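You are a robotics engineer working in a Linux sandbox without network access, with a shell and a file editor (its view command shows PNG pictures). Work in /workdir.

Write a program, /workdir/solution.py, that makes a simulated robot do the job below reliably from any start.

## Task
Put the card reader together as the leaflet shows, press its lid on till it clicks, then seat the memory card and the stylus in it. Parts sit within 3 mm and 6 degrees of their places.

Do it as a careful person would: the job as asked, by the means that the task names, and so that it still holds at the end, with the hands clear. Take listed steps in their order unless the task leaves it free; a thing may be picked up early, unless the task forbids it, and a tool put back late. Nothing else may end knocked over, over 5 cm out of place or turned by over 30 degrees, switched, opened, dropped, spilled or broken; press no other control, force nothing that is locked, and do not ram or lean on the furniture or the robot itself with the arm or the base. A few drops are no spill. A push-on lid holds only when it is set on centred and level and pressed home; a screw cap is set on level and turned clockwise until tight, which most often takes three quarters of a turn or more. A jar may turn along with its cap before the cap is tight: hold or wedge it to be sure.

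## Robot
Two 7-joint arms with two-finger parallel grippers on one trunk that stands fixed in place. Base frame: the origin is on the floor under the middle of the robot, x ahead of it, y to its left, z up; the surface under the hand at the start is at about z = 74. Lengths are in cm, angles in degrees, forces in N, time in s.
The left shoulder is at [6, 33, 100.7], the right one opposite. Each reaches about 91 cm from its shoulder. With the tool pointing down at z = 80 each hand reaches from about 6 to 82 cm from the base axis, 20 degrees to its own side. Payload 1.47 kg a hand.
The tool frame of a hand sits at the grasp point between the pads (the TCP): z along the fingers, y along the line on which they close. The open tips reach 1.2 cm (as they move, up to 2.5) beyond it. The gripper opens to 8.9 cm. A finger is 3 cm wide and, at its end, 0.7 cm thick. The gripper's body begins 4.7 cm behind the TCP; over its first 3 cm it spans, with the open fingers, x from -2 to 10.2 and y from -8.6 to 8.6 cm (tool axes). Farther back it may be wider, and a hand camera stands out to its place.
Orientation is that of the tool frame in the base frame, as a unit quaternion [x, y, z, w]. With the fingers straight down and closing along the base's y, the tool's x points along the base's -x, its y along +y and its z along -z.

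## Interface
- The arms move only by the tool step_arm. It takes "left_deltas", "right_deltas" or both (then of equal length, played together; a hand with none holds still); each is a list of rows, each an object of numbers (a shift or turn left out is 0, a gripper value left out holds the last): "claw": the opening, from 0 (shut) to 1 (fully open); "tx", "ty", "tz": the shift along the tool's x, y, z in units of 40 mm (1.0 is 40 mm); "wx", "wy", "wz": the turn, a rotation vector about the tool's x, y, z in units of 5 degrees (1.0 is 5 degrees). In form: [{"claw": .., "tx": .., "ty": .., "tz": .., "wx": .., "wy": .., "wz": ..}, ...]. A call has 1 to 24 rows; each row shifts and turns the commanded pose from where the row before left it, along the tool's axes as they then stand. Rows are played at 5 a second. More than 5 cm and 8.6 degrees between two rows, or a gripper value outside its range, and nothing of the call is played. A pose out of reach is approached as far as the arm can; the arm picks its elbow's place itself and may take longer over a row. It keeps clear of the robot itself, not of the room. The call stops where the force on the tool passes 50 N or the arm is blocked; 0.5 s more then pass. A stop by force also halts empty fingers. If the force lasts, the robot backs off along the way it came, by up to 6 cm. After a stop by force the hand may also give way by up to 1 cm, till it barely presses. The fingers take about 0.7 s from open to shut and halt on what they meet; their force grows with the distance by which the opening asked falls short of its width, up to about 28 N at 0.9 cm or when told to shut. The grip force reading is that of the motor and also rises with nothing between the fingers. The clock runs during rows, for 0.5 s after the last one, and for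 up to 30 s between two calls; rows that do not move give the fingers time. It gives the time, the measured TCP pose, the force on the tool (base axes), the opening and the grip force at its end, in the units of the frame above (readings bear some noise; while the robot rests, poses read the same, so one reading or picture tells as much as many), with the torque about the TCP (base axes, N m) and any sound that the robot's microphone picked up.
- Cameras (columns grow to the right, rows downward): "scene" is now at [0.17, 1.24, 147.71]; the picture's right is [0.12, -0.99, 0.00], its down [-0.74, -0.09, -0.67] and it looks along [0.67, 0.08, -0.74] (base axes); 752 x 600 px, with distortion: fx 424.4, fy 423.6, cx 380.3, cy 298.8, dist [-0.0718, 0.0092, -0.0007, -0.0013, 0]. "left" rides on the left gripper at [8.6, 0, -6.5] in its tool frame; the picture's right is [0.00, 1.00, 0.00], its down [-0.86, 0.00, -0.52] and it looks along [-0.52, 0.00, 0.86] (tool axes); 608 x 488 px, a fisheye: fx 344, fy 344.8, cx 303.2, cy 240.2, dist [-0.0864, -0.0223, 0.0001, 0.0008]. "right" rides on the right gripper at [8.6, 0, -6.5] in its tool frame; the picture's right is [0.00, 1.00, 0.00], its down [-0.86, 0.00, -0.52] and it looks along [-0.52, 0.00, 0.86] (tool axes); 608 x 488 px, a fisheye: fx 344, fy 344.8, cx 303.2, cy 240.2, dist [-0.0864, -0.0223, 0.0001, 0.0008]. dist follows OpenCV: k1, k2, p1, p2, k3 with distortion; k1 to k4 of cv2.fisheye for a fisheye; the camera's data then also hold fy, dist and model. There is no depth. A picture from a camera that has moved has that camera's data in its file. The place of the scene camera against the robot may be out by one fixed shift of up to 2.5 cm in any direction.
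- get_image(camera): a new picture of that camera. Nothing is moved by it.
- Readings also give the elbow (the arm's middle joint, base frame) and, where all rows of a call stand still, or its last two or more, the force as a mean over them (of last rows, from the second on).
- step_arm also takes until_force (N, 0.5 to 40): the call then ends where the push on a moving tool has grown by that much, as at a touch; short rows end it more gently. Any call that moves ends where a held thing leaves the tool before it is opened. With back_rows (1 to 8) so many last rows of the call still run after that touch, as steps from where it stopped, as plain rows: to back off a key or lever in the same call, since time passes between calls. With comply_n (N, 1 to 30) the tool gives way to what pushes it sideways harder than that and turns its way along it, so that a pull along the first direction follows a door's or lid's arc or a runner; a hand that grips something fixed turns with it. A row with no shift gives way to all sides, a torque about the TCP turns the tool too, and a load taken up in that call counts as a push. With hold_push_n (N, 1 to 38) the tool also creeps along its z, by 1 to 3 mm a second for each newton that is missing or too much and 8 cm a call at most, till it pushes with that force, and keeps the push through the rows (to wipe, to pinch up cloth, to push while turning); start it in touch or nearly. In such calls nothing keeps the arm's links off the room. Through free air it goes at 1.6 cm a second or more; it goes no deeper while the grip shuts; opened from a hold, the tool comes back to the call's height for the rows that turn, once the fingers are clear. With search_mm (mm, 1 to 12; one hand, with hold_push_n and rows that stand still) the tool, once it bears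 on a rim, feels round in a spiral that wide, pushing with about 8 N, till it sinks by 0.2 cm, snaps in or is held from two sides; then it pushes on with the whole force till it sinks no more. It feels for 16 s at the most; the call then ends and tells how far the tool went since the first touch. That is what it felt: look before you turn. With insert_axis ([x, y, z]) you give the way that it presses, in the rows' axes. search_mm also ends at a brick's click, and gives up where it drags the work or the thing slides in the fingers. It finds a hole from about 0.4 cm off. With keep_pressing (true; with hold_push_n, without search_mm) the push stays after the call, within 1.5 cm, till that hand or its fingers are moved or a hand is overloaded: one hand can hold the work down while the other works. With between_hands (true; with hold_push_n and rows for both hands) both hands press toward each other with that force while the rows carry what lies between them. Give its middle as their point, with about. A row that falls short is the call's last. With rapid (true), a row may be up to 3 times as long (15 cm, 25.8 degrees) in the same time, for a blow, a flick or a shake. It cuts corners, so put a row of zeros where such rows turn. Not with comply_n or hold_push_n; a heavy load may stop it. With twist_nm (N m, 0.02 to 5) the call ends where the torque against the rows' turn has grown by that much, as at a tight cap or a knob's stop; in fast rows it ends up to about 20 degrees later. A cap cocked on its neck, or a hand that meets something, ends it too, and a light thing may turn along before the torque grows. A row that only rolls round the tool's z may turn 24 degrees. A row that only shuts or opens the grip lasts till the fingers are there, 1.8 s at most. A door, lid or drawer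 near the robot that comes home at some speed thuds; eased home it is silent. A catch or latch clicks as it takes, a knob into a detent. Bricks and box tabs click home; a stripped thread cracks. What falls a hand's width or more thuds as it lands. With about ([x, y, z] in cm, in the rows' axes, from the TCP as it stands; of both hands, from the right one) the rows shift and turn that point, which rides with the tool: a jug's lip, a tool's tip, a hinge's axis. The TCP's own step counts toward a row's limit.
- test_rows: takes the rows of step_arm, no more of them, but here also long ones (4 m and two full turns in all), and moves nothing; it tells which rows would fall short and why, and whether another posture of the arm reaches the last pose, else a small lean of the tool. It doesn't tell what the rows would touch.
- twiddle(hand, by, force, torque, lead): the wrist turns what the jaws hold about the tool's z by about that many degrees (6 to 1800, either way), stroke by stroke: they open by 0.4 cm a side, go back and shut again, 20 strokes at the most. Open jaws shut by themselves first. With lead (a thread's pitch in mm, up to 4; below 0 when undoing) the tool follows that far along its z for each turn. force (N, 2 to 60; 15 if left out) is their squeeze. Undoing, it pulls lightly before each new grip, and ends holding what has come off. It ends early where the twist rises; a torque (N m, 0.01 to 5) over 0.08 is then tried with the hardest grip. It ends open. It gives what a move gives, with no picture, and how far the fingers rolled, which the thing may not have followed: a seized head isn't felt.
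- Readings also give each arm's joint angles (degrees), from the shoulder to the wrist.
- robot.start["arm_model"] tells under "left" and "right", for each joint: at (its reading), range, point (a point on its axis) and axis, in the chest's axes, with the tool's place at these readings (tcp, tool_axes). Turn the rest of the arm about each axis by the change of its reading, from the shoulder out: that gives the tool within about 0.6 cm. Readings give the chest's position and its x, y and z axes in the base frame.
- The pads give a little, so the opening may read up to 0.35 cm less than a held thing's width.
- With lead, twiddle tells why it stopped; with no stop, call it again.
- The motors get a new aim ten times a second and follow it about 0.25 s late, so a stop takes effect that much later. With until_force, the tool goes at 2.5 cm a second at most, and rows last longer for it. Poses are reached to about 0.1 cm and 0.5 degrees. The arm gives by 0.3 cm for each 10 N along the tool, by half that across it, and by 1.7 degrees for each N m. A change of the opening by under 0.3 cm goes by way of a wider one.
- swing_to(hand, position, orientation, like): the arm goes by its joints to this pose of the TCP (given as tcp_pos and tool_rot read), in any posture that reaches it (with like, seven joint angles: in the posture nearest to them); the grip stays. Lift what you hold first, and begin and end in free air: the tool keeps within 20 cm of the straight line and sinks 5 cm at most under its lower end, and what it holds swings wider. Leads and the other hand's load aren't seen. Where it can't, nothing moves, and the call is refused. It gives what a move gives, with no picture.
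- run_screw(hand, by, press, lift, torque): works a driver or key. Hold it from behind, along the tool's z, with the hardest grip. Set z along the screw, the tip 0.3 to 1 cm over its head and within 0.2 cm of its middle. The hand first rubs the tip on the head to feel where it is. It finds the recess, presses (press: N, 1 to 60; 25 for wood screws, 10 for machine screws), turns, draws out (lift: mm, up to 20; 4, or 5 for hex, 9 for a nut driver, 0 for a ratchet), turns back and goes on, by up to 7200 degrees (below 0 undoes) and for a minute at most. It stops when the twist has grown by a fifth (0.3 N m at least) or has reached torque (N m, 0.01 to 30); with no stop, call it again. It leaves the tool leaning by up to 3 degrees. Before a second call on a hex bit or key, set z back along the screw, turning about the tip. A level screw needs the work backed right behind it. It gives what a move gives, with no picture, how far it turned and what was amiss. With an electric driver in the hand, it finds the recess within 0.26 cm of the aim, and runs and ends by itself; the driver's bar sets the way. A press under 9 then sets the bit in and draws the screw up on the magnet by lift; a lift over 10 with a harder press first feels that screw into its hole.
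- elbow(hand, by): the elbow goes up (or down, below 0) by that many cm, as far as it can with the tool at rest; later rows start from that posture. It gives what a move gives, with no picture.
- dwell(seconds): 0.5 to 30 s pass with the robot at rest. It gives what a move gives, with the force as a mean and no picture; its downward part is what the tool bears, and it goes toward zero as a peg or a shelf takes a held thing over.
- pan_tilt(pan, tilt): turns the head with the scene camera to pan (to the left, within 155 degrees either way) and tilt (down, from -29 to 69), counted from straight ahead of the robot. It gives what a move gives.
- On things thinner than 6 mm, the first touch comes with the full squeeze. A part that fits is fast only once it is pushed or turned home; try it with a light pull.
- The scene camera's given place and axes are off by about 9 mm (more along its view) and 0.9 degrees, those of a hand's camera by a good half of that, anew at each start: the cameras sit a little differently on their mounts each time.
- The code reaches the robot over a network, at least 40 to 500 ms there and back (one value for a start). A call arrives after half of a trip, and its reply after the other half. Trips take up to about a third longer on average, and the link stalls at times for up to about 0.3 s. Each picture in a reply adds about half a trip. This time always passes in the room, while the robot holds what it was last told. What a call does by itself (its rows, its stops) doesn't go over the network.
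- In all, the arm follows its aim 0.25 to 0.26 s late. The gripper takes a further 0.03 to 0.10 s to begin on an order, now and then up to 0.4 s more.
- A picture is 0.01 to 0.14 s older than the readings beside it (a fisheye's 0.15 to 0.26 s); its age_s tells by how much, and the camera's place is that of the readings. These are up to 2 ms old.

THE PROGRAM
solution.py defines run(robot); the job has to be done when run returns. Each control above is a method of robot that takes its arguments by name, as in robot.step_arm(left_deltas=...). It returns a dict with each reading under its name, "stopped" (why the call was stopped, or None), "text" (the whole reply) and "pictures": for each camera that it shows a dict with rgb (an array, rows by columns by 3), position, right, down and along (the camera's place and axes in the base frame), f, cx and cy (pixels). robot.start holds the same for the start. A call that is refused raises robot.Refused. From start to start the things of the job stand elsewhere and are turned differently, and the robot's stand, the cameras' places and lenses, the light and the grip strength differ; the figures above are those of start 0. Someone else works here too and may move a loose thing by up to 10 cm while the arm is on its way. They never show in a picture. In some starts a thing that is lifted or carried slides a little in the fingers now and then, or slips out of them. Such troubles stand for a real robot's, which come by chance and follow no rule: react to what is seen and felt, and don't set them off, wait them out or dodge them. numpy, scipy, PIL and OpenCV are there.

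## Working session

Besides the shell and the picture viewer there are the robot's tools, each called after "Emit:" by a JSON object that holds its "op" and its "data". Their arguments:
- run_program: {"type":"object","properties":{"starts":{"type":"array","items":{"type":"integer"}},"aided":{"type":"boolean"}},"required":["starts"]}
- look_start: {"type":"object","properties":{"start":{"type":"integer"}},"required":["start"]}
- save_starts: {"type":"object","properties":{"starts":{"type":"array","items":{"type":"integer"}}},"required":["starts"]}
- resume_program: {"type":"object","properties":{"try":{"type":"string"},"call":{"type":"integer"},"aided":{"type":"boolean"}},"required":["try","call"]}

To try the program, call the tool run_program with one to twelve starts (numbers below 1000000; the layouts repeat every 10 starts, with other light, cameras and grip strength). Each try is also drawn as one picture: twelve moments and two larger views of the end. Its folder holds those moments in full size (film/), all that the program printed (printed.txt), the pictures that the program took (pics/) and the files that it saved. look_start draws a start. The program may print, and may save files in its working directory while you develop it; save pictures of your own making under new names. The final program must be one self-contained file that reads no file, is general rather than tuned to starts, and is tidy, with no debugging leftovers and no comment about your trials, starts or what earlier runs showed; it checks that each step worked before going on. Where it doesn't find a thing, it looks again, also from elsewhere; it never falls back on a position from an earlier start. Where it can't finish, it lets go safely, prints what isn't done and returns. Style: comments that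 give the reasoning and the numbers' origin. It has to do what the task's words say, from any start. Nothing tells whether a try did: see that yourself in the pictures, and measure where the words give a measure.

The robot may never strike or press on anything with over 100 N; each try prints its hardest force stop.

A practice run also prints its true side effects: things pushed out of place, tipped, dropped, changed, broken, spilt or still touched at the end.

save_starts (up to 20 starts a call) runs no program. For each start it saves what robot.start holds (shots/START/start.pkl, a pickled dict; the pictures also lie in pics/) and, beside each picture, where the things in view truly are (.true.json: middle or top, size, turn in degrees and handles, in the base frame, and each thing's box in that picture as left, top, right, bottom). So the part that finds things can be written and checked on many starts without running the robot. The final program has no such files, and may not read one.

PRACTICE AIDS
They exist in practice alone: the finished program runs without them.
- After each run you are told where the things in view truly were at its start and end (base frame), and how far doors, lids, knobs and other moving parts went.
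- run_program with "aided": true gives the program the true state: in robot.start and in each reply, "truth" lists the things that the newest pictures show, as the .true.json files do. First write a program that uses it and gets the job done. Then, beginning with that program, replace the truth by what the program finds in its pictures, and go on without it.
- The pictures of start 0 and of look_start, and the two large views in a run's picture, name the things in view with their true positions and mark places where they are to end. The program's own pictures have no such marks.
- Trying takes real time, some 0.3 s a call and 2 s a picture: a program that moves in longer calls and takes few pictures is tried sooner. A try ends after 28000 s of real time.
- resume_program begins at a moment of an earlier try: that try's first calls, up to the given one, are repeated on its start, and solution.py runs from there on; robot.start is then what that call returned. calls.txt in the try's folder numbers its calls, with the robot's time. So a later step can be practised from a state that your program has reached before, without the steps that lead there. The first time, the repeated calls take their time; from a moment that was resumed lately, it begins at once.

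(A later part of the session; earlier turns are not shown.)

```bash
cd /workdir && cat src/70_job.py
```

```text
# ---------------------------------------------------------------------------
# The job
# ---------------------------------------------------------------------------
WORK_SPOT = np.array([46.0, 0.0])  # here both hands reach the reader with any turn of the wrist
TOUCH = 3.0  # N; the force reading's noise stays under 2 N
SLIDES_HOME = {'card': 1.3}  # let go this far above its seat, it is guided the rest of the way
MOST_TRIES = 20  # moves and searches for one part; one to three do when nothing goes wrong


class Job(Cell):
    """Moves the parts, and checks each move."""

    def __init__(self, robot):
        super().__init__(robot)
        self.failed = []  # poses of the tool in which a grasp has gone wrong
        self.pressed = False  # whether the lid has been pressed since it was last picked up

    def close_views(self, arm, tool, opening):
        """Pictures from over a grasp and from two sides of it, for a part's height and its marks."""
        above = raised(shifted(tool, -2 * tool[:3, 2]), 2.5)
        relief, views = self.relief(), []
        for sides in ([(6, 0, 0), (-6, 0, 0)], [(0, 6, 0), (0, -6, 0)], [(0, 0, 0)]):
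            spots = np.array([raised(above @ pose(by), up) for up in (0, 2, 4, 7, 10) for by in sides])
            cost = strain(arm.shoulder, spots) + norm(spots[:, :3, 3] - above[:3, 3], 1)
            cost[relief.room(relief.wide, spots, arm.points(opening)) < 1] = np.inf
            if np.isfinite(cost.min()) or len(sides) == 1:
                arm.travel(spots[cost.argmin()], relief, opening)
                views.append(arm.look())
        return views

    def pick(self, name, move):
        """Looks closely at a part, then grips it as planned."""
        arm, planned = move.arm, move.start
        self.park(self.other(arm))
        self.failed.append(planned @ move.grasp)  # until it has worked
        views = self.close_views(arm, planned @ move.grasp, min(move.width + 4, FULL_OPENING))
        others = scene_of(self.standing(name))
        start = best_pose(views, SHAPES[name], [planned], grid(1.2, 1.2, 0.08), others, toll=0.05)[1]
        guess = measure_with_marks(name, start, views, self.things, (8, 4, 2, 1.5))
        if guess.agreement < SURE:
            anew = find(name, views, self.standing(*self.lost))
            guess = anew if anew and anew.agreement > guess.agreement + 0.1 else guess
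        if guess.agreement < SEEN:
            self.lost.add(name)
            raise Trouble(f'the {name} is not where it was')
        found = nearest_alike(name, guess.pose, planned)
        self.things[name] = found
        if norm(apply(found, SHAPES[name].corners) - apply(planned, SHAPES[name].corners), 1).max() > 0.7:
            self.failed.pop()
            raise Trouble(f'the {name} lies differently from what was thought')

        grasp = found @ move.grasp
        target = grasp @ inverse(views[-1].tool) @ arm.tcp
        arm.travel(raised(target, 2.5), self.relief(), move.width + 2 * GAP)
        self.lost.add(name)  # from here on the fingers may have moved it
        self.seated = [part for part in self.seated if part != name]
        stopped = arm.move(target, 0.3, until_force=TOUCH + 1)
        for _ in range(2):
            if not stopped and norm(arm.tcp[:3, 3] - target[:3, 3]) > 0.1:
                stopped = arm.play([target] * 2, until_force=TOUCH + 1)
        if stopped and arm.tcp[2, 3] > target[2, 3] + 0.2:
            raise Trouble(f'the fingers met something on their way to the {name}')
        if move.pinch and not stopped:
            arm.move(raised(target, -0.4), 0.05, until_force=TOUCH)
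        arm.width = move.width
        arm.grip(0)
        if not arm.holds() or arm.opening > move.width + 0.3:
            arm.grip(arm.opening + 2 * GAP + move.width * (not arm.holds()))
            raise Trouble(f'the fingers missed the {name}')
        arm.load = (name, inverse(grasp) @ raised(found, target[2, 3] - arm.tcp[2, 3]))
        self.lost.discard(name)
        self.failed.pop()
        self.pressed &= name != 'lid'

    def lift(self, arm):
        """Slowly out of whatever the part stands in."""
        if arm.move(raised(arm.aim, 1.5), 0.4):
            raise Trouble(f'the {arm.load[0]} did not come up')

    def release(self, arm):
        name, in_hand = arm.load
        self.things[name] = arm.tcp @ in_hand
        arm.load = None
        arm.grip(arm.width + 2 * GAP)
        clear = raised(arm.aim, 2.4)  # the deepest grasp
        arm.play(line(arm.aim, clear, 0.4))
        arm.play([raised(clear, 1.5)] * 4, min(arm.width + 4, FULL_OPENING))

    def watch(self, holder, tool, *points):
        """Sets the idle hand's camera to look aslant at points, clear of the holder's way to a pose.

        The holder's own camera can't tell how a part slides or pivots between the pads;
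        this one can, if it looks partly along the line on which they close.
        """
        arm, relief = self.other(holder), self.relief()
        own, middle = arm.points(FULL_OPENING), np.mean(points, 0)
        body = holder.points(min(holder.width + 4, FULL_OPENING))
        ends = (holder.aim, tool, raised(holder.aim, 3), raised(tool, 4))
        busy = np.vstack([apply(p, body) for p in ends + (between(*ends[2:], 0.5),)])
        tree = KDTree(busy)
        screens = [KDTree(busy[norm(busy - point, 1) > 6]) for point in points]
        options = []
        for bearing, distance in itertools.product(range(30, 166, 15), (24, 28, 33)):
            rot = rz(bearing * arm.sign + 180) @ ry(-32) @ DOWN
            eye, _, along = (pose(rot=rot) @ arm.camera_on_tool)[:3, [3, 1, 2]].T
            place = pose(middle - distance * along - eye, rot)
            place = raised(place, max(1.5 - relief.room(relief.wide, place[None], own)[0], 0))
            hidden = [screen.query(np.linspace(point, place[:3, 3] + eye, 18)[3:])[0].min() < 2
                      for point, screen in zip(points, screens)]
            cost = (strain(arm.shoulder, place) + (distance - 24) / 5 + abs(bearing - 100) / 100
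                    + 6 * max(0.65 - abs(along @ tool[:3, 1]), 0) + 3 * np.mean(hidden)
                    - (norm(place[:3, 3] - arm.aim[:3, 3]) < 1.5))
            # The points lie up to 3 cm apart, so 4 cm between them leave about 3 cm of air.
            if tree.query(apply(place, own))[0].min() > 4 and np.isfinite(cost):
                options.append((cost, place))
        if not options:
            raise Trouble('the other hand has no place to look on from')
        place = min(options, key=lambda option: option[0])[1]
        if norm(place[:3, 3] - arm.aim[:3, 3]) > 1.5:
            if norm(arm.aim[:3, 3] - middle) < 28:  # not straight past the holder
                self.park(arm)
            arm.travel(place, relief, FULL_OPENING)

    def both_views(self, arm):
        own, side = arm.look(), self.other(arm).look()
        side.hand += own.hand
        # The two arms' ideas of the room differ by a few millimetres; a fit may take that out.
        side.mount = Mount(side.mount.error, 0.15, 0.2)
        return [own, side]

    def held_guess(self, arm, views, others):
        """Where the held part is. Between flat pads it can only slide, or pivot about their axis.

        Mostly it does neither, and little of it is in sight. So a slide, and still more a
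        pivot, is believed only where it accounts for plainly more edges.
        """
        name, in_hand = arm.load
        shape, tool = SHAPES[name], views[0].tool
        pivot = pose([0, 0, tip_depth(arm.width) - 0.6])
        ranked = []
        for angles, reach, slack, handicap in (([0], 0.16, 0.7, 1.0), ([0], 0.96, 0.7, 1.1),
                                               ([0, -5, 5, -10, 10, -17, 17, -25, 25], 0.96, 4, 1.2)):
            poses = [tool @ pivot @ pose(rot=ry(a)) @ inverse(pivot) @ in_hand for a in angles]
            slides = grid(reach, reach, 0.08) @ (tool[:3, :3] @ rx(90)).T
            p = best_pose(views, shape, poses, slides, others, 1.5, toll=0.06)[1]
            guess = Guess(shape, p, [0.2, 0.1, 0.2, 0.7, slack, 1], tool[:3, :3])
            fit([guess], views, (3, 1.5), others)
            # A point that is missed counts against a pose half as much as a found one for it.
            ranked.append((guess.in_sight * (1.5 * guess.agreement - 0.5 * handicap) / handicap, guess))
        return max(ranked, key=lambda entry: entry[0])[1]

    def reader_guesses(self, name, views, others):
        """Guesses for the parts of the reader by which a part's seat is found, the surest first."""
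        names = [self.landmark()] + [SEATS[name][0]] * (SEATS[name][0] != self.landmark())
        was = self.things[names[0]]
        others = others + scene_of(self.standing(names[0], name))
        turns = [was @ pose(rot=rz(a)) for a in (0, -3, 3)]
        self.move_reader(names[0], best_pose(views, SHAPES[names[0]], turns, grid(0.7, 0.7, 0.07),
                                             others, 1.5, toll=0.1)[1])
        return {n: Guess(SHAPES[n], self.things[n], [0.2, 0.2, 0.1, 0.3, 0.3, 3]) for n in names}

    def adopt_reader(self, guesses):
        first = next(iter(guesses))
        if guesses[first].agreement < 0.3:
            self.lost.add(self.landmark())
            raise Trouble('the reader is not where it was')
        self.move_reader(first, guesses[first].pose)
        for name, guess in guesses.items():
            if guess.agreement > 0.3:
                self.things[name] = guess.pose

    def sight(self, arm):
        """Measures the held part and the reader, with both hands' cameras at once."""
        name = arm.load[0]
        views = self.both_views(arm)
        held = self.held_guess(arm, views, scene_of(self.standing()))
        hosts = self.reader_guesses(name, views, [(held.shape, held.pose)])
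        fit([held, *hosts.values()], views, (4, 2, 1.5), scene_of(self.standing(*hosts)),
            [views[1].mount])
        self.adopt_reader(hosts)
        if held.agreement < 0.25:
            raise Trouble(f'the {name} is not to be made out in the hand')
        arm.load = (name, inverse(views[0].tool) @ held.pose)
        if name == 'lid':  # once it has snapped on, nothing under it can be put right
            self.check_reader(views, [(held.shape, held.pose)])
            if self.still_to_do()[0] != name:
                raise Trouble(f'the {self.still_to_do()[0]} has left its seat')
        # From the camera's idea of the tool's pose to the arm's own, which the moves go by.
        return arm.tcp @ inverse(views[0].tool)

    def target(self, arm):
        """The tool's pose that puts the held part in its seat."""
        name, in_hand = arm.load
        held, seat = arm.tcp @ in_hand, self.seat(name)
        if name == 'stylus' and abs(heading(seat[:3, :3].T @ held[:3, 0])) > 20:
            seat = pose(seat[:3, 3], rz(heading(held[:3, 0])))  # it is turned once it is in
        return nearest_alike(name, seat, held) @ inverse(in_hand)

    def can_seat(self, arm):
        """Whether the arm reaches, and the fingers have room, with the part held as it now is."""
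        tool, relief = raised(self.target(arm), SLIDES_HOME.get(arm.load[0], 0))[None], self.relief()
        points = np.vstack(hand_points(arm.width, arm.width))
        stretch, _, twist, _ = posture(arm.shoulder, tool[0])
        return stretch < 64.4 and abs(twist) < 165 and relief.room(relief.bare, tool, points)[0] > -0.15

    def beside(self, arm, home):
        """A pose like home, but low over the table next to the reader.

        There the part shows against the plain table, and neither it nor the fingers hide
        the reader from the hand's camera.
        """
        name, in_hand = arm.load
        relief, reader = self.relief(), self.things['shell']
        part = apply(home @ in_hand, SHAPES[name].points[::7])
        shifts = np.vstack([grid(13, 13, 1.0) + (TABLE + height - part[:, 2].min()) * UP
                            for height in (1.5, 3, 5)])
        outside = np.abs(apply(inverse(reader), part + shifts[:, None])[..., :2]) - [4.8, 2.8]
        gap = norm(np.maximum(outside, 0), -1).min(1)
        places = np.array([shifted(home, shift) for shift in shifts])
        eyes = (places @ arm.camera_on_tool)[:, :3, 3]
        cost = strain(arm.shoulder, places) + 0.15 * norm(shifts, 1) + 0.5 * shifts[:, 2]
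        for point in (reader[:3, 3], self.seat(name)[:3, 3]):
            cost += (np.degrees(np.arccos(unit(point - eyes) @ home[:3, :3] @ FREE_SIGHT)) / 28) ** 2
        cost += np.where(gap > 0.5, np.maximum(3 - gap, 0), 10)
        order = np.argsort(cost)[:500]
        clear = order[relief.room(relief.wide, places[order], arm.points()) > 1.0]
        return places[clear[0]] if len(clear) else raised(home, 4)

    def insert(self, arm, goal):
        """Carries the held part to its seat and lowers it in. Looks again if it doesn't go in."""
        name = arm.load[0]
        entry = SEATS[name][2]
        home = raised(goal, self.seat(name)[2, 3] - goal[2, 3]) @ inverse(arm.load[1])
        self.park(self.other(arm))
        stand_by = self.beside(arm, home)
        arm.travel(stand_by, self.relief())
        self.watch(arm, home, centre_of(name, stand_by @ arm.load[1]), goal[:3, 3] + entry * UP)
        for doubt in (0.08, 0.15):
            home = self.sight(arm) @ self.target(arm)
            if not self.can_seat(arm):
                raise Trouble(f'the {name} has slid too far in the fingers')
            arm.travel(raised(home, entry + 0.7), self.relief())
            if self.feel_in(arm, home, entry, doubt):
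                break
            self.lift(arm)
            arm.travel(stand_by, self.relief())
        else:
            self.unload(arm)  # it may be held otherwise than it seemed
            self.lost.add(self.landmark())  # or a close look may show what is in the way
            raise Trouble(f'the {name} does not go in')
        if arm.tcp[2, 3] - home[2, 3] > 0.1 and name != 'lid':
            arm.move(raised(arm.aim, home[2, 3] - arm.aim[2, 3] - 0.4), 0.1, until_force=8)

    @staticmethod
    def feel_in(arm, home, entry, doubt):
        """Lowers the part till it touches; while that is on the rim, tries the next likeliest spot.

        The clearances, 0.3 to 0.8 mm, are no wider than the cameras' doubt and the arm's
        scatter. Sliding on the rim under load would drag the reader, so it lifts each time.
        """
        spots = grid(0.4, 0.4, 0.02)
        chance = np.exp(-0.5 * (norm(spots, 1) / doubt) ** 2)
        for _ in range(8):
            aim = shifted(home, spots[chance.argmax()])
            over = raised(aim, entry + 0.3)
            start = raised(arm.aim, max(over[2, 3] - arm.aim[2, 3], 0))
            arm.play(line(arm.aim, start, 0.3) + line(start, over, 0.2)
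                     + line(over, raised(aim, -0.3), 0.1), until_force=TOUCH)
            if not arm.holds():
                raise Trouble(f'the {arm.load[0]} left the fingers')
            off = (arm.tcp - home)[:3, 3]
            if off[2] < entry - 0.3:
                return True
            chance *= 1 - 0.8 * np.exp(-0.5 * (norm((spots - off)[:, :2], 1) / 0.06) ** 2)
        return False

    def turn_in_seat(self, arm):
        """Turns the stylus in its sleeve, the way round that keeps the last joint off its stop."""
        name, in_hand = arm.load
        held = arm.tcp @ in_hand
        turn = wrap(heading(self.seat(name)[:3, 0]) - heading(held[:3, 0]))
        if abs(arm.twist + turn) > 180:
            turn -= 360 * np.sign(turn)
        angles = np.linspace(0, turn, int(abs(turn) / 6) + 2)
        arm.play([pose(held[:3, 3], rz(a) @ held[:3, :3]) @ inverse(in_hand) for a in np.r_[angles, turn]])

    def inspect(self, name, arm):
        """Looks with both cameras whether a part, let go of, is in its seat and the rest still are."""
        views = self.both_views(arm)
        if name == 'lid':
            return self.inspect_lid(views)
        hosts = self.reader_guesses(name, views, [(SHAPES[name], self.things[name])])
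        others = scene_of(self.standing(name))
        seat = nearest_alike(name, self.seat(name), self.things[name])
        shifts = np.vstack([raised(np.eye(4), z)[:3, 3] + grid(0.3, 0.3, 0.1)
                            for z in np.arange(-0.3, 1.0, 0.1)])
        start = best_pose(views, SHAPES[name], [self.things[name], seat], shifts, others, 1.5, 0.05)[1]
        part = Guess(SHAPES[name], start, [0.3, 0.3, 0.3, 6, 6, 8])
        fit([part, *hosts.values()], views, (6, 4, 2, 1.5), scene_of(self.standing(name, *hosts)),
            [views[1].mount])
        self.things[name] = right_way_round(name, part.pose, views, others)
        if part.agreement < SEEN:
            self.lost.add(name)
        self.adopt_reader(hosts)
        self.check_reader(views)
        return name not in self.lost and self.in_seat(name)

    def check_reader(self, views, in_hand=()):
        for view in views:
            view.hand = view.hand + list(in_hand)
        for name in list(self.seated):
            self.check(name, views)

    def inspect_lid(self, views):
        """The lid hides all the rest; if it is level and low, it lies round the shell's rim."""
        seat, others = self.seat('lid'), scene_of(self.standing('lid', *self.seated))
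        start = best_pose(views, SHAPES['lid'], [seat], grid(0.8, 0.8, 0.08), others, 1.5, 0.05)[1]
        lid = Guess(SHAPES['lid'], start, [0.3, 0.3, 0.3, 4, 4, 4])
        fit([lid], views, (6, 4, 2, 1.5), others, [views[1].mount])
        if lid.agreement < SEEN:
            self.lost.add('lid')
        elif lid.pose[2, 3] < seat[2, 3] + 0.3:
            self.move_reader('lid', lid.pose)
        self.things['lid'] = lid.pose
        return 'lid' not in self.lost and self.in_seat('lid')

    def press_lid(self, arm):
        """Presses on the lid with the tips of both fingers, one over each long wall, till it clicks."""
        opening = 3.6  # the light pipe passes between the tips
        top = self.things['lid'] @ pose([0, 0, 2.4 + tip_depth(opening)])
        tools = np.array([pose(top[:3, 3], attitude(heading(top[:3, 0]) + a)) for a in (0, 180)])
        tool = tools[(strain(arm.shoulder, tools) + norm(tools - arm.aim, (1, 2))).argmin()]
        self.watch(arm, tool, self.things['lid'][:3, 3] + UP)
        arm.travel(raised(tool, 1.0), self.relief(), opening)
        arm.move(raised(tool, -1.0), 0.1, until_force=TOUCH)
        for force in (22, 36):  # the catches take between 10 and 20 N
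            if not arm.clicks:
                arm.play([arm.aim] * 12, hold_push_n=force)
        # The fingers spread under the load, and a call ends where they spring back.
        for _ in range(3):
            if not arm.move(raised(tool, 4), 0.4):
                break
        arm.play([arm.aim] * 3, FULL_OPENING)
        self.things['lid'], self.pressed = self.seat('lid'), True

    def set_down(self, arm, goal):
        """Puts the held part on the table, and sees how it has come to rest."""
        name = arm.load[0]
        self.park(self.other(arm))
        arm.travel(raised(goal @ inverse(arm.load[1]), 1.5), self.relief())
        views, others = [arm.look()], scene_of(self.standing())
        held = self.held_guess(arm, views, others)
        fit([held], views, (4, 2, 1.5), others)
        if held.agreement > SEEN:
            arm.load = (name, inverse(views[0].tool) @ held.pose)
        tool = nearest_alike(name, goal, arm.tcp @ arm.load[1]) @ inverse(arm.load[1])
        arm.play(line(arm.aim, raised(tool, 1), 0.4, 3) + line(raised(tool, 1), raised(tool, -1), 0.15),
                 until_force=TOUCH)
        self.release(arm)
        guess = measure(name, self.things[name], [arm.look()], self.things, (8, 4, 2, 1.5))
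        self.things[name] = guess.pose
        if guess.agreement < SEEN:
            self.lost.add(name)

    def unload(self, arm):
        """Puts what a hand holds on a free spot, in the way of resting that is easiest to reach."""
        name, in_hand = arm.load
        spot = self.spare_spot(name)
        goals = np.array([rest @ turn for rest in rests_at(name, spot) for turn in SYMMETRIES[name]])
        costs = hand_costs([arm], goals @ inverse(in_hand), arm.width, self.relief(), False)[0]
        as_held = resting(name, (arm.tcp @ in_hand)[:3, :3], spot)
        self.set_down(arm, goals[costs.argmin()] if np.isfinite(costs.min()) else as_held)

    def goals(self, name):
        """Where a part is to go, with an added cost for poses that need one more move."""
        if name == 'shell':
            spot = self.free_spot(WORK_SPOT, 12, name)
            return [(pose(spot, rz(yaw)), 0) for yaw in (0, 180)]
        if SEATS[name][0] not in self.seated:  # its seat is still to come: about there
            return [(pose([*WORK_SPOT, TABLE + 0.5]), 0)]
        if name == 'stylus' and not self.only_turned(name):
            return [(self.seat(name) @ pose(rot=rz(yaw)), 3 * bool(yaw)) for yaw in range(0, 360, 30)]
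        short = [(raised(self.seat(name), SLIDES_HOME[name]), 2)] if name in SLIDES_HOME else []
        return [(self.seat(name), 0)] + short

    def only_turned(self, name):
        return name == 'stylus' and (np.abs(self.misfit(name)[:3]) < [0.3, 0.3, 9]).all()

    def spare_spot(self, name):
        """A free spot for a part to wait on, beside the place of the work."""
        work = self.things['shell'][:2, 3] if self.seated else self.free_spot(WORK_SPOT, 12, 'shell')
        side = 1 if centre_of(name, self.things[name])[1] > work[1] else -1
        return self.free_spot(work[:2] + [2, 17 * side], 9, name)

    def plan(self, name, direct=True, without=()):
        return plan(name, self.things[name], self.goals(name), self.spare_spot(name), self.arms,
                    self.relief(name, *without), self.failed, direct)

    def neighbours(self, name, within):
        """The parts that lie this near to a part, seen from above; the nearest first."""
        def points(part):
            return apply(self.things[part], SHAPES[part].points[::4])[:, :2]

        outline = cv2.convexHull(points(name).astype(np.float32))
        gaps = {part: min(-cv2.pointPolygonTest(outline, tuple(q), True) for q in points(part))
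                for part in SEATS if part in self.things and part != name}
        return sorted((part for part in gaps if gaps[part] < within), key=gaps.get)

    def removable(self, name):
        """Loose, or seated with nothing in it or over it."""
        hosts = [SEATS[part][0] for part in self.seated[1:]]
        return name not in self.seated or name not in hosts + ['lid'] and not self.covered(name)

    def put_aside(self, name, move):
        self.pick(name, move)
        self.lift(move.arm)
        self.set_down(move.arm, move.goal)

    def make_room(self, name, direct):
        """Takes away the part that keeps the fingers from a part or from its seat."""
        near = dict.fromkeys(self.neighbours(name, 6) + self.neighbours('shell', 4) * direct)
        near = sorted((part for part in near if part != name and self.removable(part)),
                      key=lambda part: part in self.seated)
        # One that alone makes the difference, or else the first of several that do.
        for parts in [[part] for part in near] + [near] * (len(near) > 1):
            if self.plan(name, direct, parts):
                for part in parts:
                    move = self.plan(part, direct=False)
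                    if move:
                        return self.put_aside(part, move)
        self.lost.add(name)  # a closer look may show one
        raise Trouble(f'there is no way to get hold of the {name}')

    def finish(self, name, arm):
        """With a part let go of at its seat: presses it home if it is the lid, and checks it."""
        if name == 'lid':
            self.press_lid(arm)
        # Short of its catches the lid stands 1 to 2 mm high.
        if self.inspect(name, arm) and (name != 'lid' or arm.clicks or self.misfit(name)[1] < 0.05):
            self.seated.append(name)

    def deliver(self, arm, goal):
        """Takes a held part to its seat."""
        name, arm.clicks = arm.load[0], 0
        if self.only_turned(name):
            self.turn_in_seat(arm)
            self.watch(arm, arm.aim, centre_of(name, self.things[name]))
        else:
            self.insert(arm, goal)
        self.release(arm)
        self.finish(name, arm)

    def carry_out(self, name, move):
        if name == 'shell' or not move.final:
            self.put_aside(name, move)
            if move.final and name not in self.lost:
                self.seated.append(name)
            return
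        turning = self.only_turned(name)
        self.pick(name, move)
        if not turning:
            self.lift(move.arm)
        self.deliver(move.arm, move.goal)

    def advance(self, name):
        """Makes the next move toward getting a part into its place."""
        # Any lost part may be in the way; one that has been sought in vain waits till its turn.
        for part in (self.landmark(), name, *(part for part in STEPS if not self.vain_searches[part])):
            if part in self.lost:
                return self.search(part)
        for arm in self.arms:
            if arm.load and arm.load[0] == name != 'shell' and self.can_seat(arm):
                return self.deliver(arm, self.target(arm) @ arm.load[1])
            if arm.load:
                return self.unload(arm)
        # A part that slipped out over its seat may have dropped right into it.
        if name == 'lid' and not self.pressed and self.in_seat(name, slack=1.5):
            arm = min(self.arms, key=lambda arm: -arm.sign * self.things[name][1, 3])
            arm.clicks = 0
            self.park(self.other(arm))
            return self.finish(name, arm)
        if name not in ('shell', 'lid') and self.in_seat(name):
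            return self.seated.append(name)
        strays = [part for part in self.neighbours('shell', 0.1) if part not in self.seated + [name]]
        name = (strays + [name])[0]
        move = self.plan(name, direct=not strays)
        return self.carry_out(name, move) if move else self.make_room(name, not strays)

    def recover(self):
        """After trouble: notes what the hands still hold, and lifts them out of the work."""
        for arm in self.arms:
            arm.play([arm.aim] * 2)
            if arm.load and not arm.holds():
                name, in_hand = arm.load
                self.things[name] = resting(name, RESTS[name][0], (arm.tcp @ in_hand)[:2, 3])
                self.lost.add(name)
                arm.load = None
            arm.move(raised(arm.aim, np.clip(TABLE + 12 - arm.aim[2, 3], 0, 4)), 0.4)
            if arm.load:
                self.things[arm.load[0]] = arm.tcp @ arm.load[1]

    def still_to_do(self):
        return [name for name in STEPS if name not in self.seated]

    def work(self):
        """Takes the steps in their order; gives up where one of them keeps going wrong."""
        self.survey()
        tries = dict.fromkeys(STEPS, 0)
        while self.still_to_do():
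            name = self.still_to_do()[0]
            tries[name] += 1
            if tries[name] > MOST_TRIES or max(self.vain_searches.values(), default=0) > 1:
                return
            try:
                self.advance(name)
            except (Trouble, self.robot.Refused) as trouble:
                print(f'{name}: {trouble}')
                self.recover()

    def withdraw(self):
        """Puts down what is still held, and takes both hands clear."""
        for arm in self.arms:
            if arm.load:
                self.unload(arm)
        for arm in self.arms:
            self.park(arm)


def run(robot):
    job = Job(robot)
    for stage in (job.work, job.withdraw):
        try:
            stage()
        except (Trouble, robot.Refused) as trouble:
            print(trouble)
            job.recover()
    missing = job.still_to_do()
    print('Not in place: ' + ', '.join(missing) if missing else 'The card reader is put together.')
```

```bash
cd /workdir && cat src/30_vision.py
```

```text
# ---------------------------------------------------------------------------
# Pictures
# ---------------------------------------------------------------------------
def tones(rgb):
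    """Lightness and two colour shares. Shade changes the first alone, and contrasts not at all."""
    r, g, b = np.moveaxis(rgb, -1, 0)
    light = (r + g + b) / 3 + 0.12  # the addend keeps the grain in black from being blown up
    return np.stack([0.8 * np.log(light), (r - g) / light, ((r + g) / 2 - b) / light], -1)


class Mount:
    """How a camera really sits, against the place and axes that its pictures give."""

    def __init__(self, error=np.eye(4), shift=1.1, turn=1.2):
        # Before any picture, it may be out by twice what the robot's description says.
        self.error = error.copy()
        self.certainty = np.diag(1 / np.repeat([shift, np.radians(turn)], 3) ** 2)


class View:
    """One picture with its camera. Colours are taken as shares of the table's."""

    def __init__(self, picture, mount, hand=()):
        self.mount, self.hand = mount, list(hand)
        axes = np.array([picture['right'], picture['down'], picture['along']]).T
        self.given = pose(picture['position'], Rotation.from_matrix(axes).as_matrix())
        self.focal = np.array([picture['f'], picture.get('fy', picture['f'])])
        self.middle = np.array([picture['cx'], picture['cy']])
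        self.dist, self.fisheye = picture['dist'], picture['model'] == 'fisheye'
        self.rgb = picture['rgb']
        self.size = np.array(self.rgb.shape[1::-1])
        h, w = self.rgb.shape[:2]
        table = np.median(self.rgb[h // 12:h * 5 // 8:3, w // 6:w * 5 // 6:3], axis=(0, 1))
        self.show(self.rgb / np.maximum(table, 20))

    def show(self, image):
        self.image = image.astype(np.float32)
        self.tones = tones(cv2.GaussianBlur(self.image, (0, 0), 0.7))

    @property
    def camera(self):
        return self.given @ self.mount.error

    def pixels(self, q):
        """Pixels of points in the camera's frame."""
        k = self.dist
        r = np.hypot(q[..., 0], q[..., 1]) + 1e-9
        if self.fisheye:
            a = np.minimum(np.arctan2(r, q[..., 2]), 1.35)  # the polynomial folds back beyond
            a2 = a * a
            scale = a * (1 + a2 * (k[0] + a2 * (k[1] + a2 * (k[2] + a2 * k[3])))) / r
        else:
            z = np.maximum(q[..., 2], r / 1.6)
            a2 = (r / z) ** 2
            scale = (1 + a2 * (k[0] + a2 * k[1])) / z
        return q[..., :2] * scale[..., None] * self.focal + self.middle

    def project(self, points):
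        return self.pixels(apply(inverse(self.camera), points))

    def rays(self, uv):
        """Unit rays through pixels, in the base frame."""
        flat = (np.asarray(uv, float) - self.middle) / self.focal
        a = np.linspace(0, 1.2 if self.fisheye else 1.0, 600)
        along = self.pixels(np.stack([np.sin(a), 0 * a, np.cos(a)], 1))[:, 0]
        a = np.interp(norm(flat, -1), (along - self.middle[0]) / self.focal[0], a)[..., None]
        return np.concatenate([unit(flat) * np.sin(a), np.cos(a)], -1) @ self.camera[:3, :3].T

    def on_level(self, uv, z):
        rays, eye = self.rays(uv), self.camera[:3, 3]
        return eye + rays * ((z - eye[2]) / np.minimum(rays[..., 2:], -0.05))

    def inside(self, uv, border=3):
        ok = ((uv > border) & (uv < self.size - 1 - border)).all(-1)
        if self.fisheye:  # its round field ends 0.9 focal lengths from the middle
            ok &= norm(uv - self.middle, -1) < 0.9 * self.focal[0] - border
        return ok

    def sample(self, uv, image=None):
        uv = uv.astype(np.float32)
        return cv2.remap(self.image if image is None else image, uv[..., 0], uv[..., 1],
                         cv2.INTER_LINEAR, borderMode=cv2.BORDER_REPLICATE)


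def look_through(view, scene, rays):
    """Depth, expected colour and index of the (shape, pose) in the scene that each ray meets."""
    eye = view.camera[:3, 3]
    depth, which = np.full(len(rays), np.inf), np.full(len(rays), -1)
    colour = np.ones((len(rays), 3))
    for index, (shape, p) in enumerate(scene):
        to = apply(p, shape.centre) - eye
        near = np.flatnonzero(to @ to - (rays @ to) ** 2 < shape.radius ** 2)
        if len(near):
            d, n, c = shape.cast(apply(inverse(p), eye), rays[near] @ p[:3, :3])
            first = d < depth[near]
            # Light comes from above: upright faces show 0.6 of a top's brightness.
            shade = 0.6 + 0.4 * np.maximum(n[first] @ p[2, :3], -0.3)
            near = near[first]
            depth[near], which[near], colour[near] = d[first], index, c[first] * shade[:, None]
    return depth, np.maximum(colour, 0.17), which  # with stray light, nothing looks darker


class Outline:
    """The edge points of a shape that a view should show, with the contrast across them."""

    def __init__(self, view, shape, p, others=(), most=600):
        eye = apply(inverse(p), view.camera[:3, 3])
        facing = np.einsum('nij,nj->ni', shape.faces, eye - shape.points) > 0
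        rim = facing[:, 0] != facing[:, 1]
        keep = np.flatnonzero(np.where(shape.hollow, shape.crease,
                                       rim | shape.crease & facing[:, 0]))
        keep = keep[::1 + len(keep) // (2 * most)]
        world = apply(p, shape.points[keep])
        uv = view.project(world)
        along = view.project(world + 0.02 * shape.tangents[keep] @ p[:3, :3].T) - uv
        across = unit(along[:, ::-1] * [1, -1])
        rays = view.rays(np.concatenate([uv - 0.9 * across, uv + 0.9 * across, uv]))
        depth, colour, which = look_through(view, [(shape, p)] + list(others) + view.hand, rays)
        n = len(keep)
        distance = norm(world - view.camera[:3, 3], 1)
        seen = (depth[2 * n:] > distance - 0.06) & view.inside(uv)
        seen &= (which[:n] == 0) | (which[n:2 * n] == 0)
        seen &= np.abs(depth[:2 * n].reshape(2, n) - distance).min(0) < 0.04 * distance
        # A finger may lie behind an edge, but where it covers a part its model is too rough.
        seen &= ((which <= len(others)) | (depth > np.tile(distance, 3))).reshape(3, n).all(0)
        contrast = tones(colour[n:2 * n]) - tones(colour[:n])
        # A colour that is not a number stands for bare metal, which may be light or dark.
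        seen &= ~(norm(contrast, 1) < 0.09)
        seen &= ~np.isnan(colour[:2 * n, 0]).reshape(2, n).all(0) | shape.crease[keep]
        # Where the colours differ, they tell more than lightness, which shadows can reverse.
        coloured = norm(contrast[:, 1:], 1) > 0.25
        contrast[coloured, 0] *= 0.3
        self.view, self.index = view, keep[seen]
        self.points, self.across = shape.points[self.index], across[seen]
        self.metal = np.isnan(contrast[seen, 0])
        self.expected = np.where(self.metal, 0.45, norm(contrast[seen], 1))
        self.direction = unit(np.nan_to_num(contrast[seen]))

    def response(self, step):
        """How much of the change in tone across each edge point (last axis but one) is as expected."""
        return np.where(self.metal, norm(step, -1), (step * self.direction).sum(-1))

    def match(self, p, reach):
        """Looks across each edge point for the picture's edge: offsets in pixels and weights."""
        if not len(self.points):
            return np.zeros(0), np.zeros(0)
        steps = np.arange(-np.ceil(2 * reach) - 5, np.ceil(2 * reach) + 6) / 2
        uv = self.view.project(apply(p, self.points))
        line = uv + steps[:, None, None] * self.across
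        along = self.across[:, ::-1] * [1, -1]
        profile = sum(self.view.sample(line + k * along) for k in (-1, 0, 1)) / 3
        tone, rise, steps = tones(profile), profile[4:] - profile[:-4], steps[2:-2]
        response = self.response(tone[4:] - tone[:-4])
        # Grain gives steps of up to about 0.025; a real edge shows at least 0.3 of the expected one.
        grain = 0.025 / (profile[2:-2].mean(-1) + 0.12)
        strength = np.clip((response - grain) / (0.06 + 0.3 * self.expected), 0, 1)
        strength[1:-1] *= (response[1:-1] >= response[:-2]) & (response[1:-1] > response[2:])
        merit = strength * (response + 0.3) * np.exp(-0.5 * (steps[:, None] / reach) ** 2)
        best, each = merit[2:-2].argmax(0) + 2, np.arange(len(uv))
        # Tones draw an edge toward its dark side, so its exact place is taken from plain colours.
        around = (rise[best + np.arange(-2, 3)[:, None], each] * rise[best, each]).sum(-1)
        peak = around[1:-1].argmax(0)
        a, b, c = (around[peak + k, each] for k in range(3))
        shift = peak - 1 + np.clip(0.5 * (a - c) / np.minimum(a - 2 * b + c, -1e-6), -1, 1)
        strength = strength[best, each]
        return np.where(strength > 0, steps[best] + shift / 2, 0), strength * self.view.inside(uv)


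def nudged(p, step, about):
    """A pose after a small shift and turn (radians) about a point."""
    turn = spin(np.degrees(step[3:]))
    return pose(about + turn @ (p[:3, 3] - about) + step[:3], turn @ p[:3, :3])


class Guess:
    """A thing's pose while it is being fitted, and how far it may be from the first guess.

    slack: shifts (cm) and turns (degrees) along the axes of frame (default: the base's).
    """

    def __init__(self, shape, p, slack, frame=None):
        self.shape, self.pose = shape, p.copy()
        frame = np.kron(np.eye(2), np.eye(3) if frame is None else frame)
        spread = np.r_[slack[:3], np.radians(slack[3:])]
        self.certainty = frame @ np.diag(1 / spread ** 2) @ frame.T
        self.moved = np.zeros(6)
        self.agreement, self.in_sight = 0.0, 0

    @property
    def centre(self):
        return apply(self.pose, self.shape.centre)


def fit(guesses, views, reaches=(8, 4, 2, 1.5), others=(), mounts=(), most=600):
    """Moves the guesses, and the mounts named, till their edges lie on those of the pictures.

    Gauss-Newton on the distances across the edges, with a search that narrows from
    round to round. Leaves in each guess the share of its edge points that were found,
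    and returns how certain all the unknowns are (the inverse of their covariance).
    """
    mounts = list(mounts)
    size = 6 * (len(guesses) + len(mounts))
    moved = [g.moved for g in guesses] + [np.zeros(6) for _ in mounts]
    for reach in reaches:
        outlines = [(i, Outline(v, g.shape, g.pose, most=most, others=list(others) + [
            (h.shape, h.pose) for h in guesses if h is not g]))
            for i, g in enumerate(guesses) for v in views
            if v.inside(v.project(apply(g.pose, g.shape.points[::10]))).any()]
        for _ in range(3):
            normal, pull = np.zeros((size, size)), np.zeros(size)
            for k, item in enumerate(guesses + mounts):
                normal[6 * k:6 * k + 6, 6 * k:6 * k + 6] = item.certainty
                pull[6 * k:6 * k + 6] = -item.certainty @ moved[k]
            tally = np.zeros((len(guesses), 2))
            for i, outline in outlines:
                view, guess = outline.view, guesses[i]
                offset, weight = outline.match(guess.pose, reach)
                if not len(offset):
                    continue
                tally[i] += (np.minimum(2 * weight, 1) * (np.abs(offset) < 1)).sum(), len(offset)
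                # Errors along one edge go together, so a point counts as 2 pixels of noise.
                weight = weight / (1 + (offset / (0.35 * reach)) ** 2) / max(2.0, reach) ** 2
                world = apply(guess.pose, outline.points)
                q = apply(inverse(view.camera), world)
                uv = view.pixels(q)
                slope = np.stack([((view.pixels(q + 1e-4 * e) - uv) * outline.across).sum(1)
                                  for e in np.eye(3)], 1) / 1e-4
                in_base = slope @ view.camera[:3, :3].T
                rows = np.c_[in_base, np.cross(world - guess.centre, in_base)]
                columns = np.arange(6) + 6 * i
                if view.mount in mounts:
                    rows = np.c_[rows, -slope, -np.cross(q, slope)]
                    first = 6 * (len(guesses) + mounts.index(view.mount))
                    columns = np.r_[columns, np.arange(6) + first]
                normal[np.ix_(columns, columns)] += rows.T @ (rows * weight[:, None])
                pull[columns] += rows.T @ (weight * offset)
            steps = np.linalg.solve(normal, pull).reshape(-1, 6)
            for total, step in zip(moved, steps):
                total += step
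            for guess, step in zip(guesses, steps):
                guess.pose = nudged(guess.pose, step, guess.centre)
            for mount, step in zip(mounts, steps[len(guesses):]):
                mount.error = mount.error @ pose(step[:3], spin(np.degrees(step[3:])))
    for guess, (found, expected) in zip(guesses, tally):
        guess.agreement, guess.in_sight = found / max(expected, 1), expected
    return normal
```

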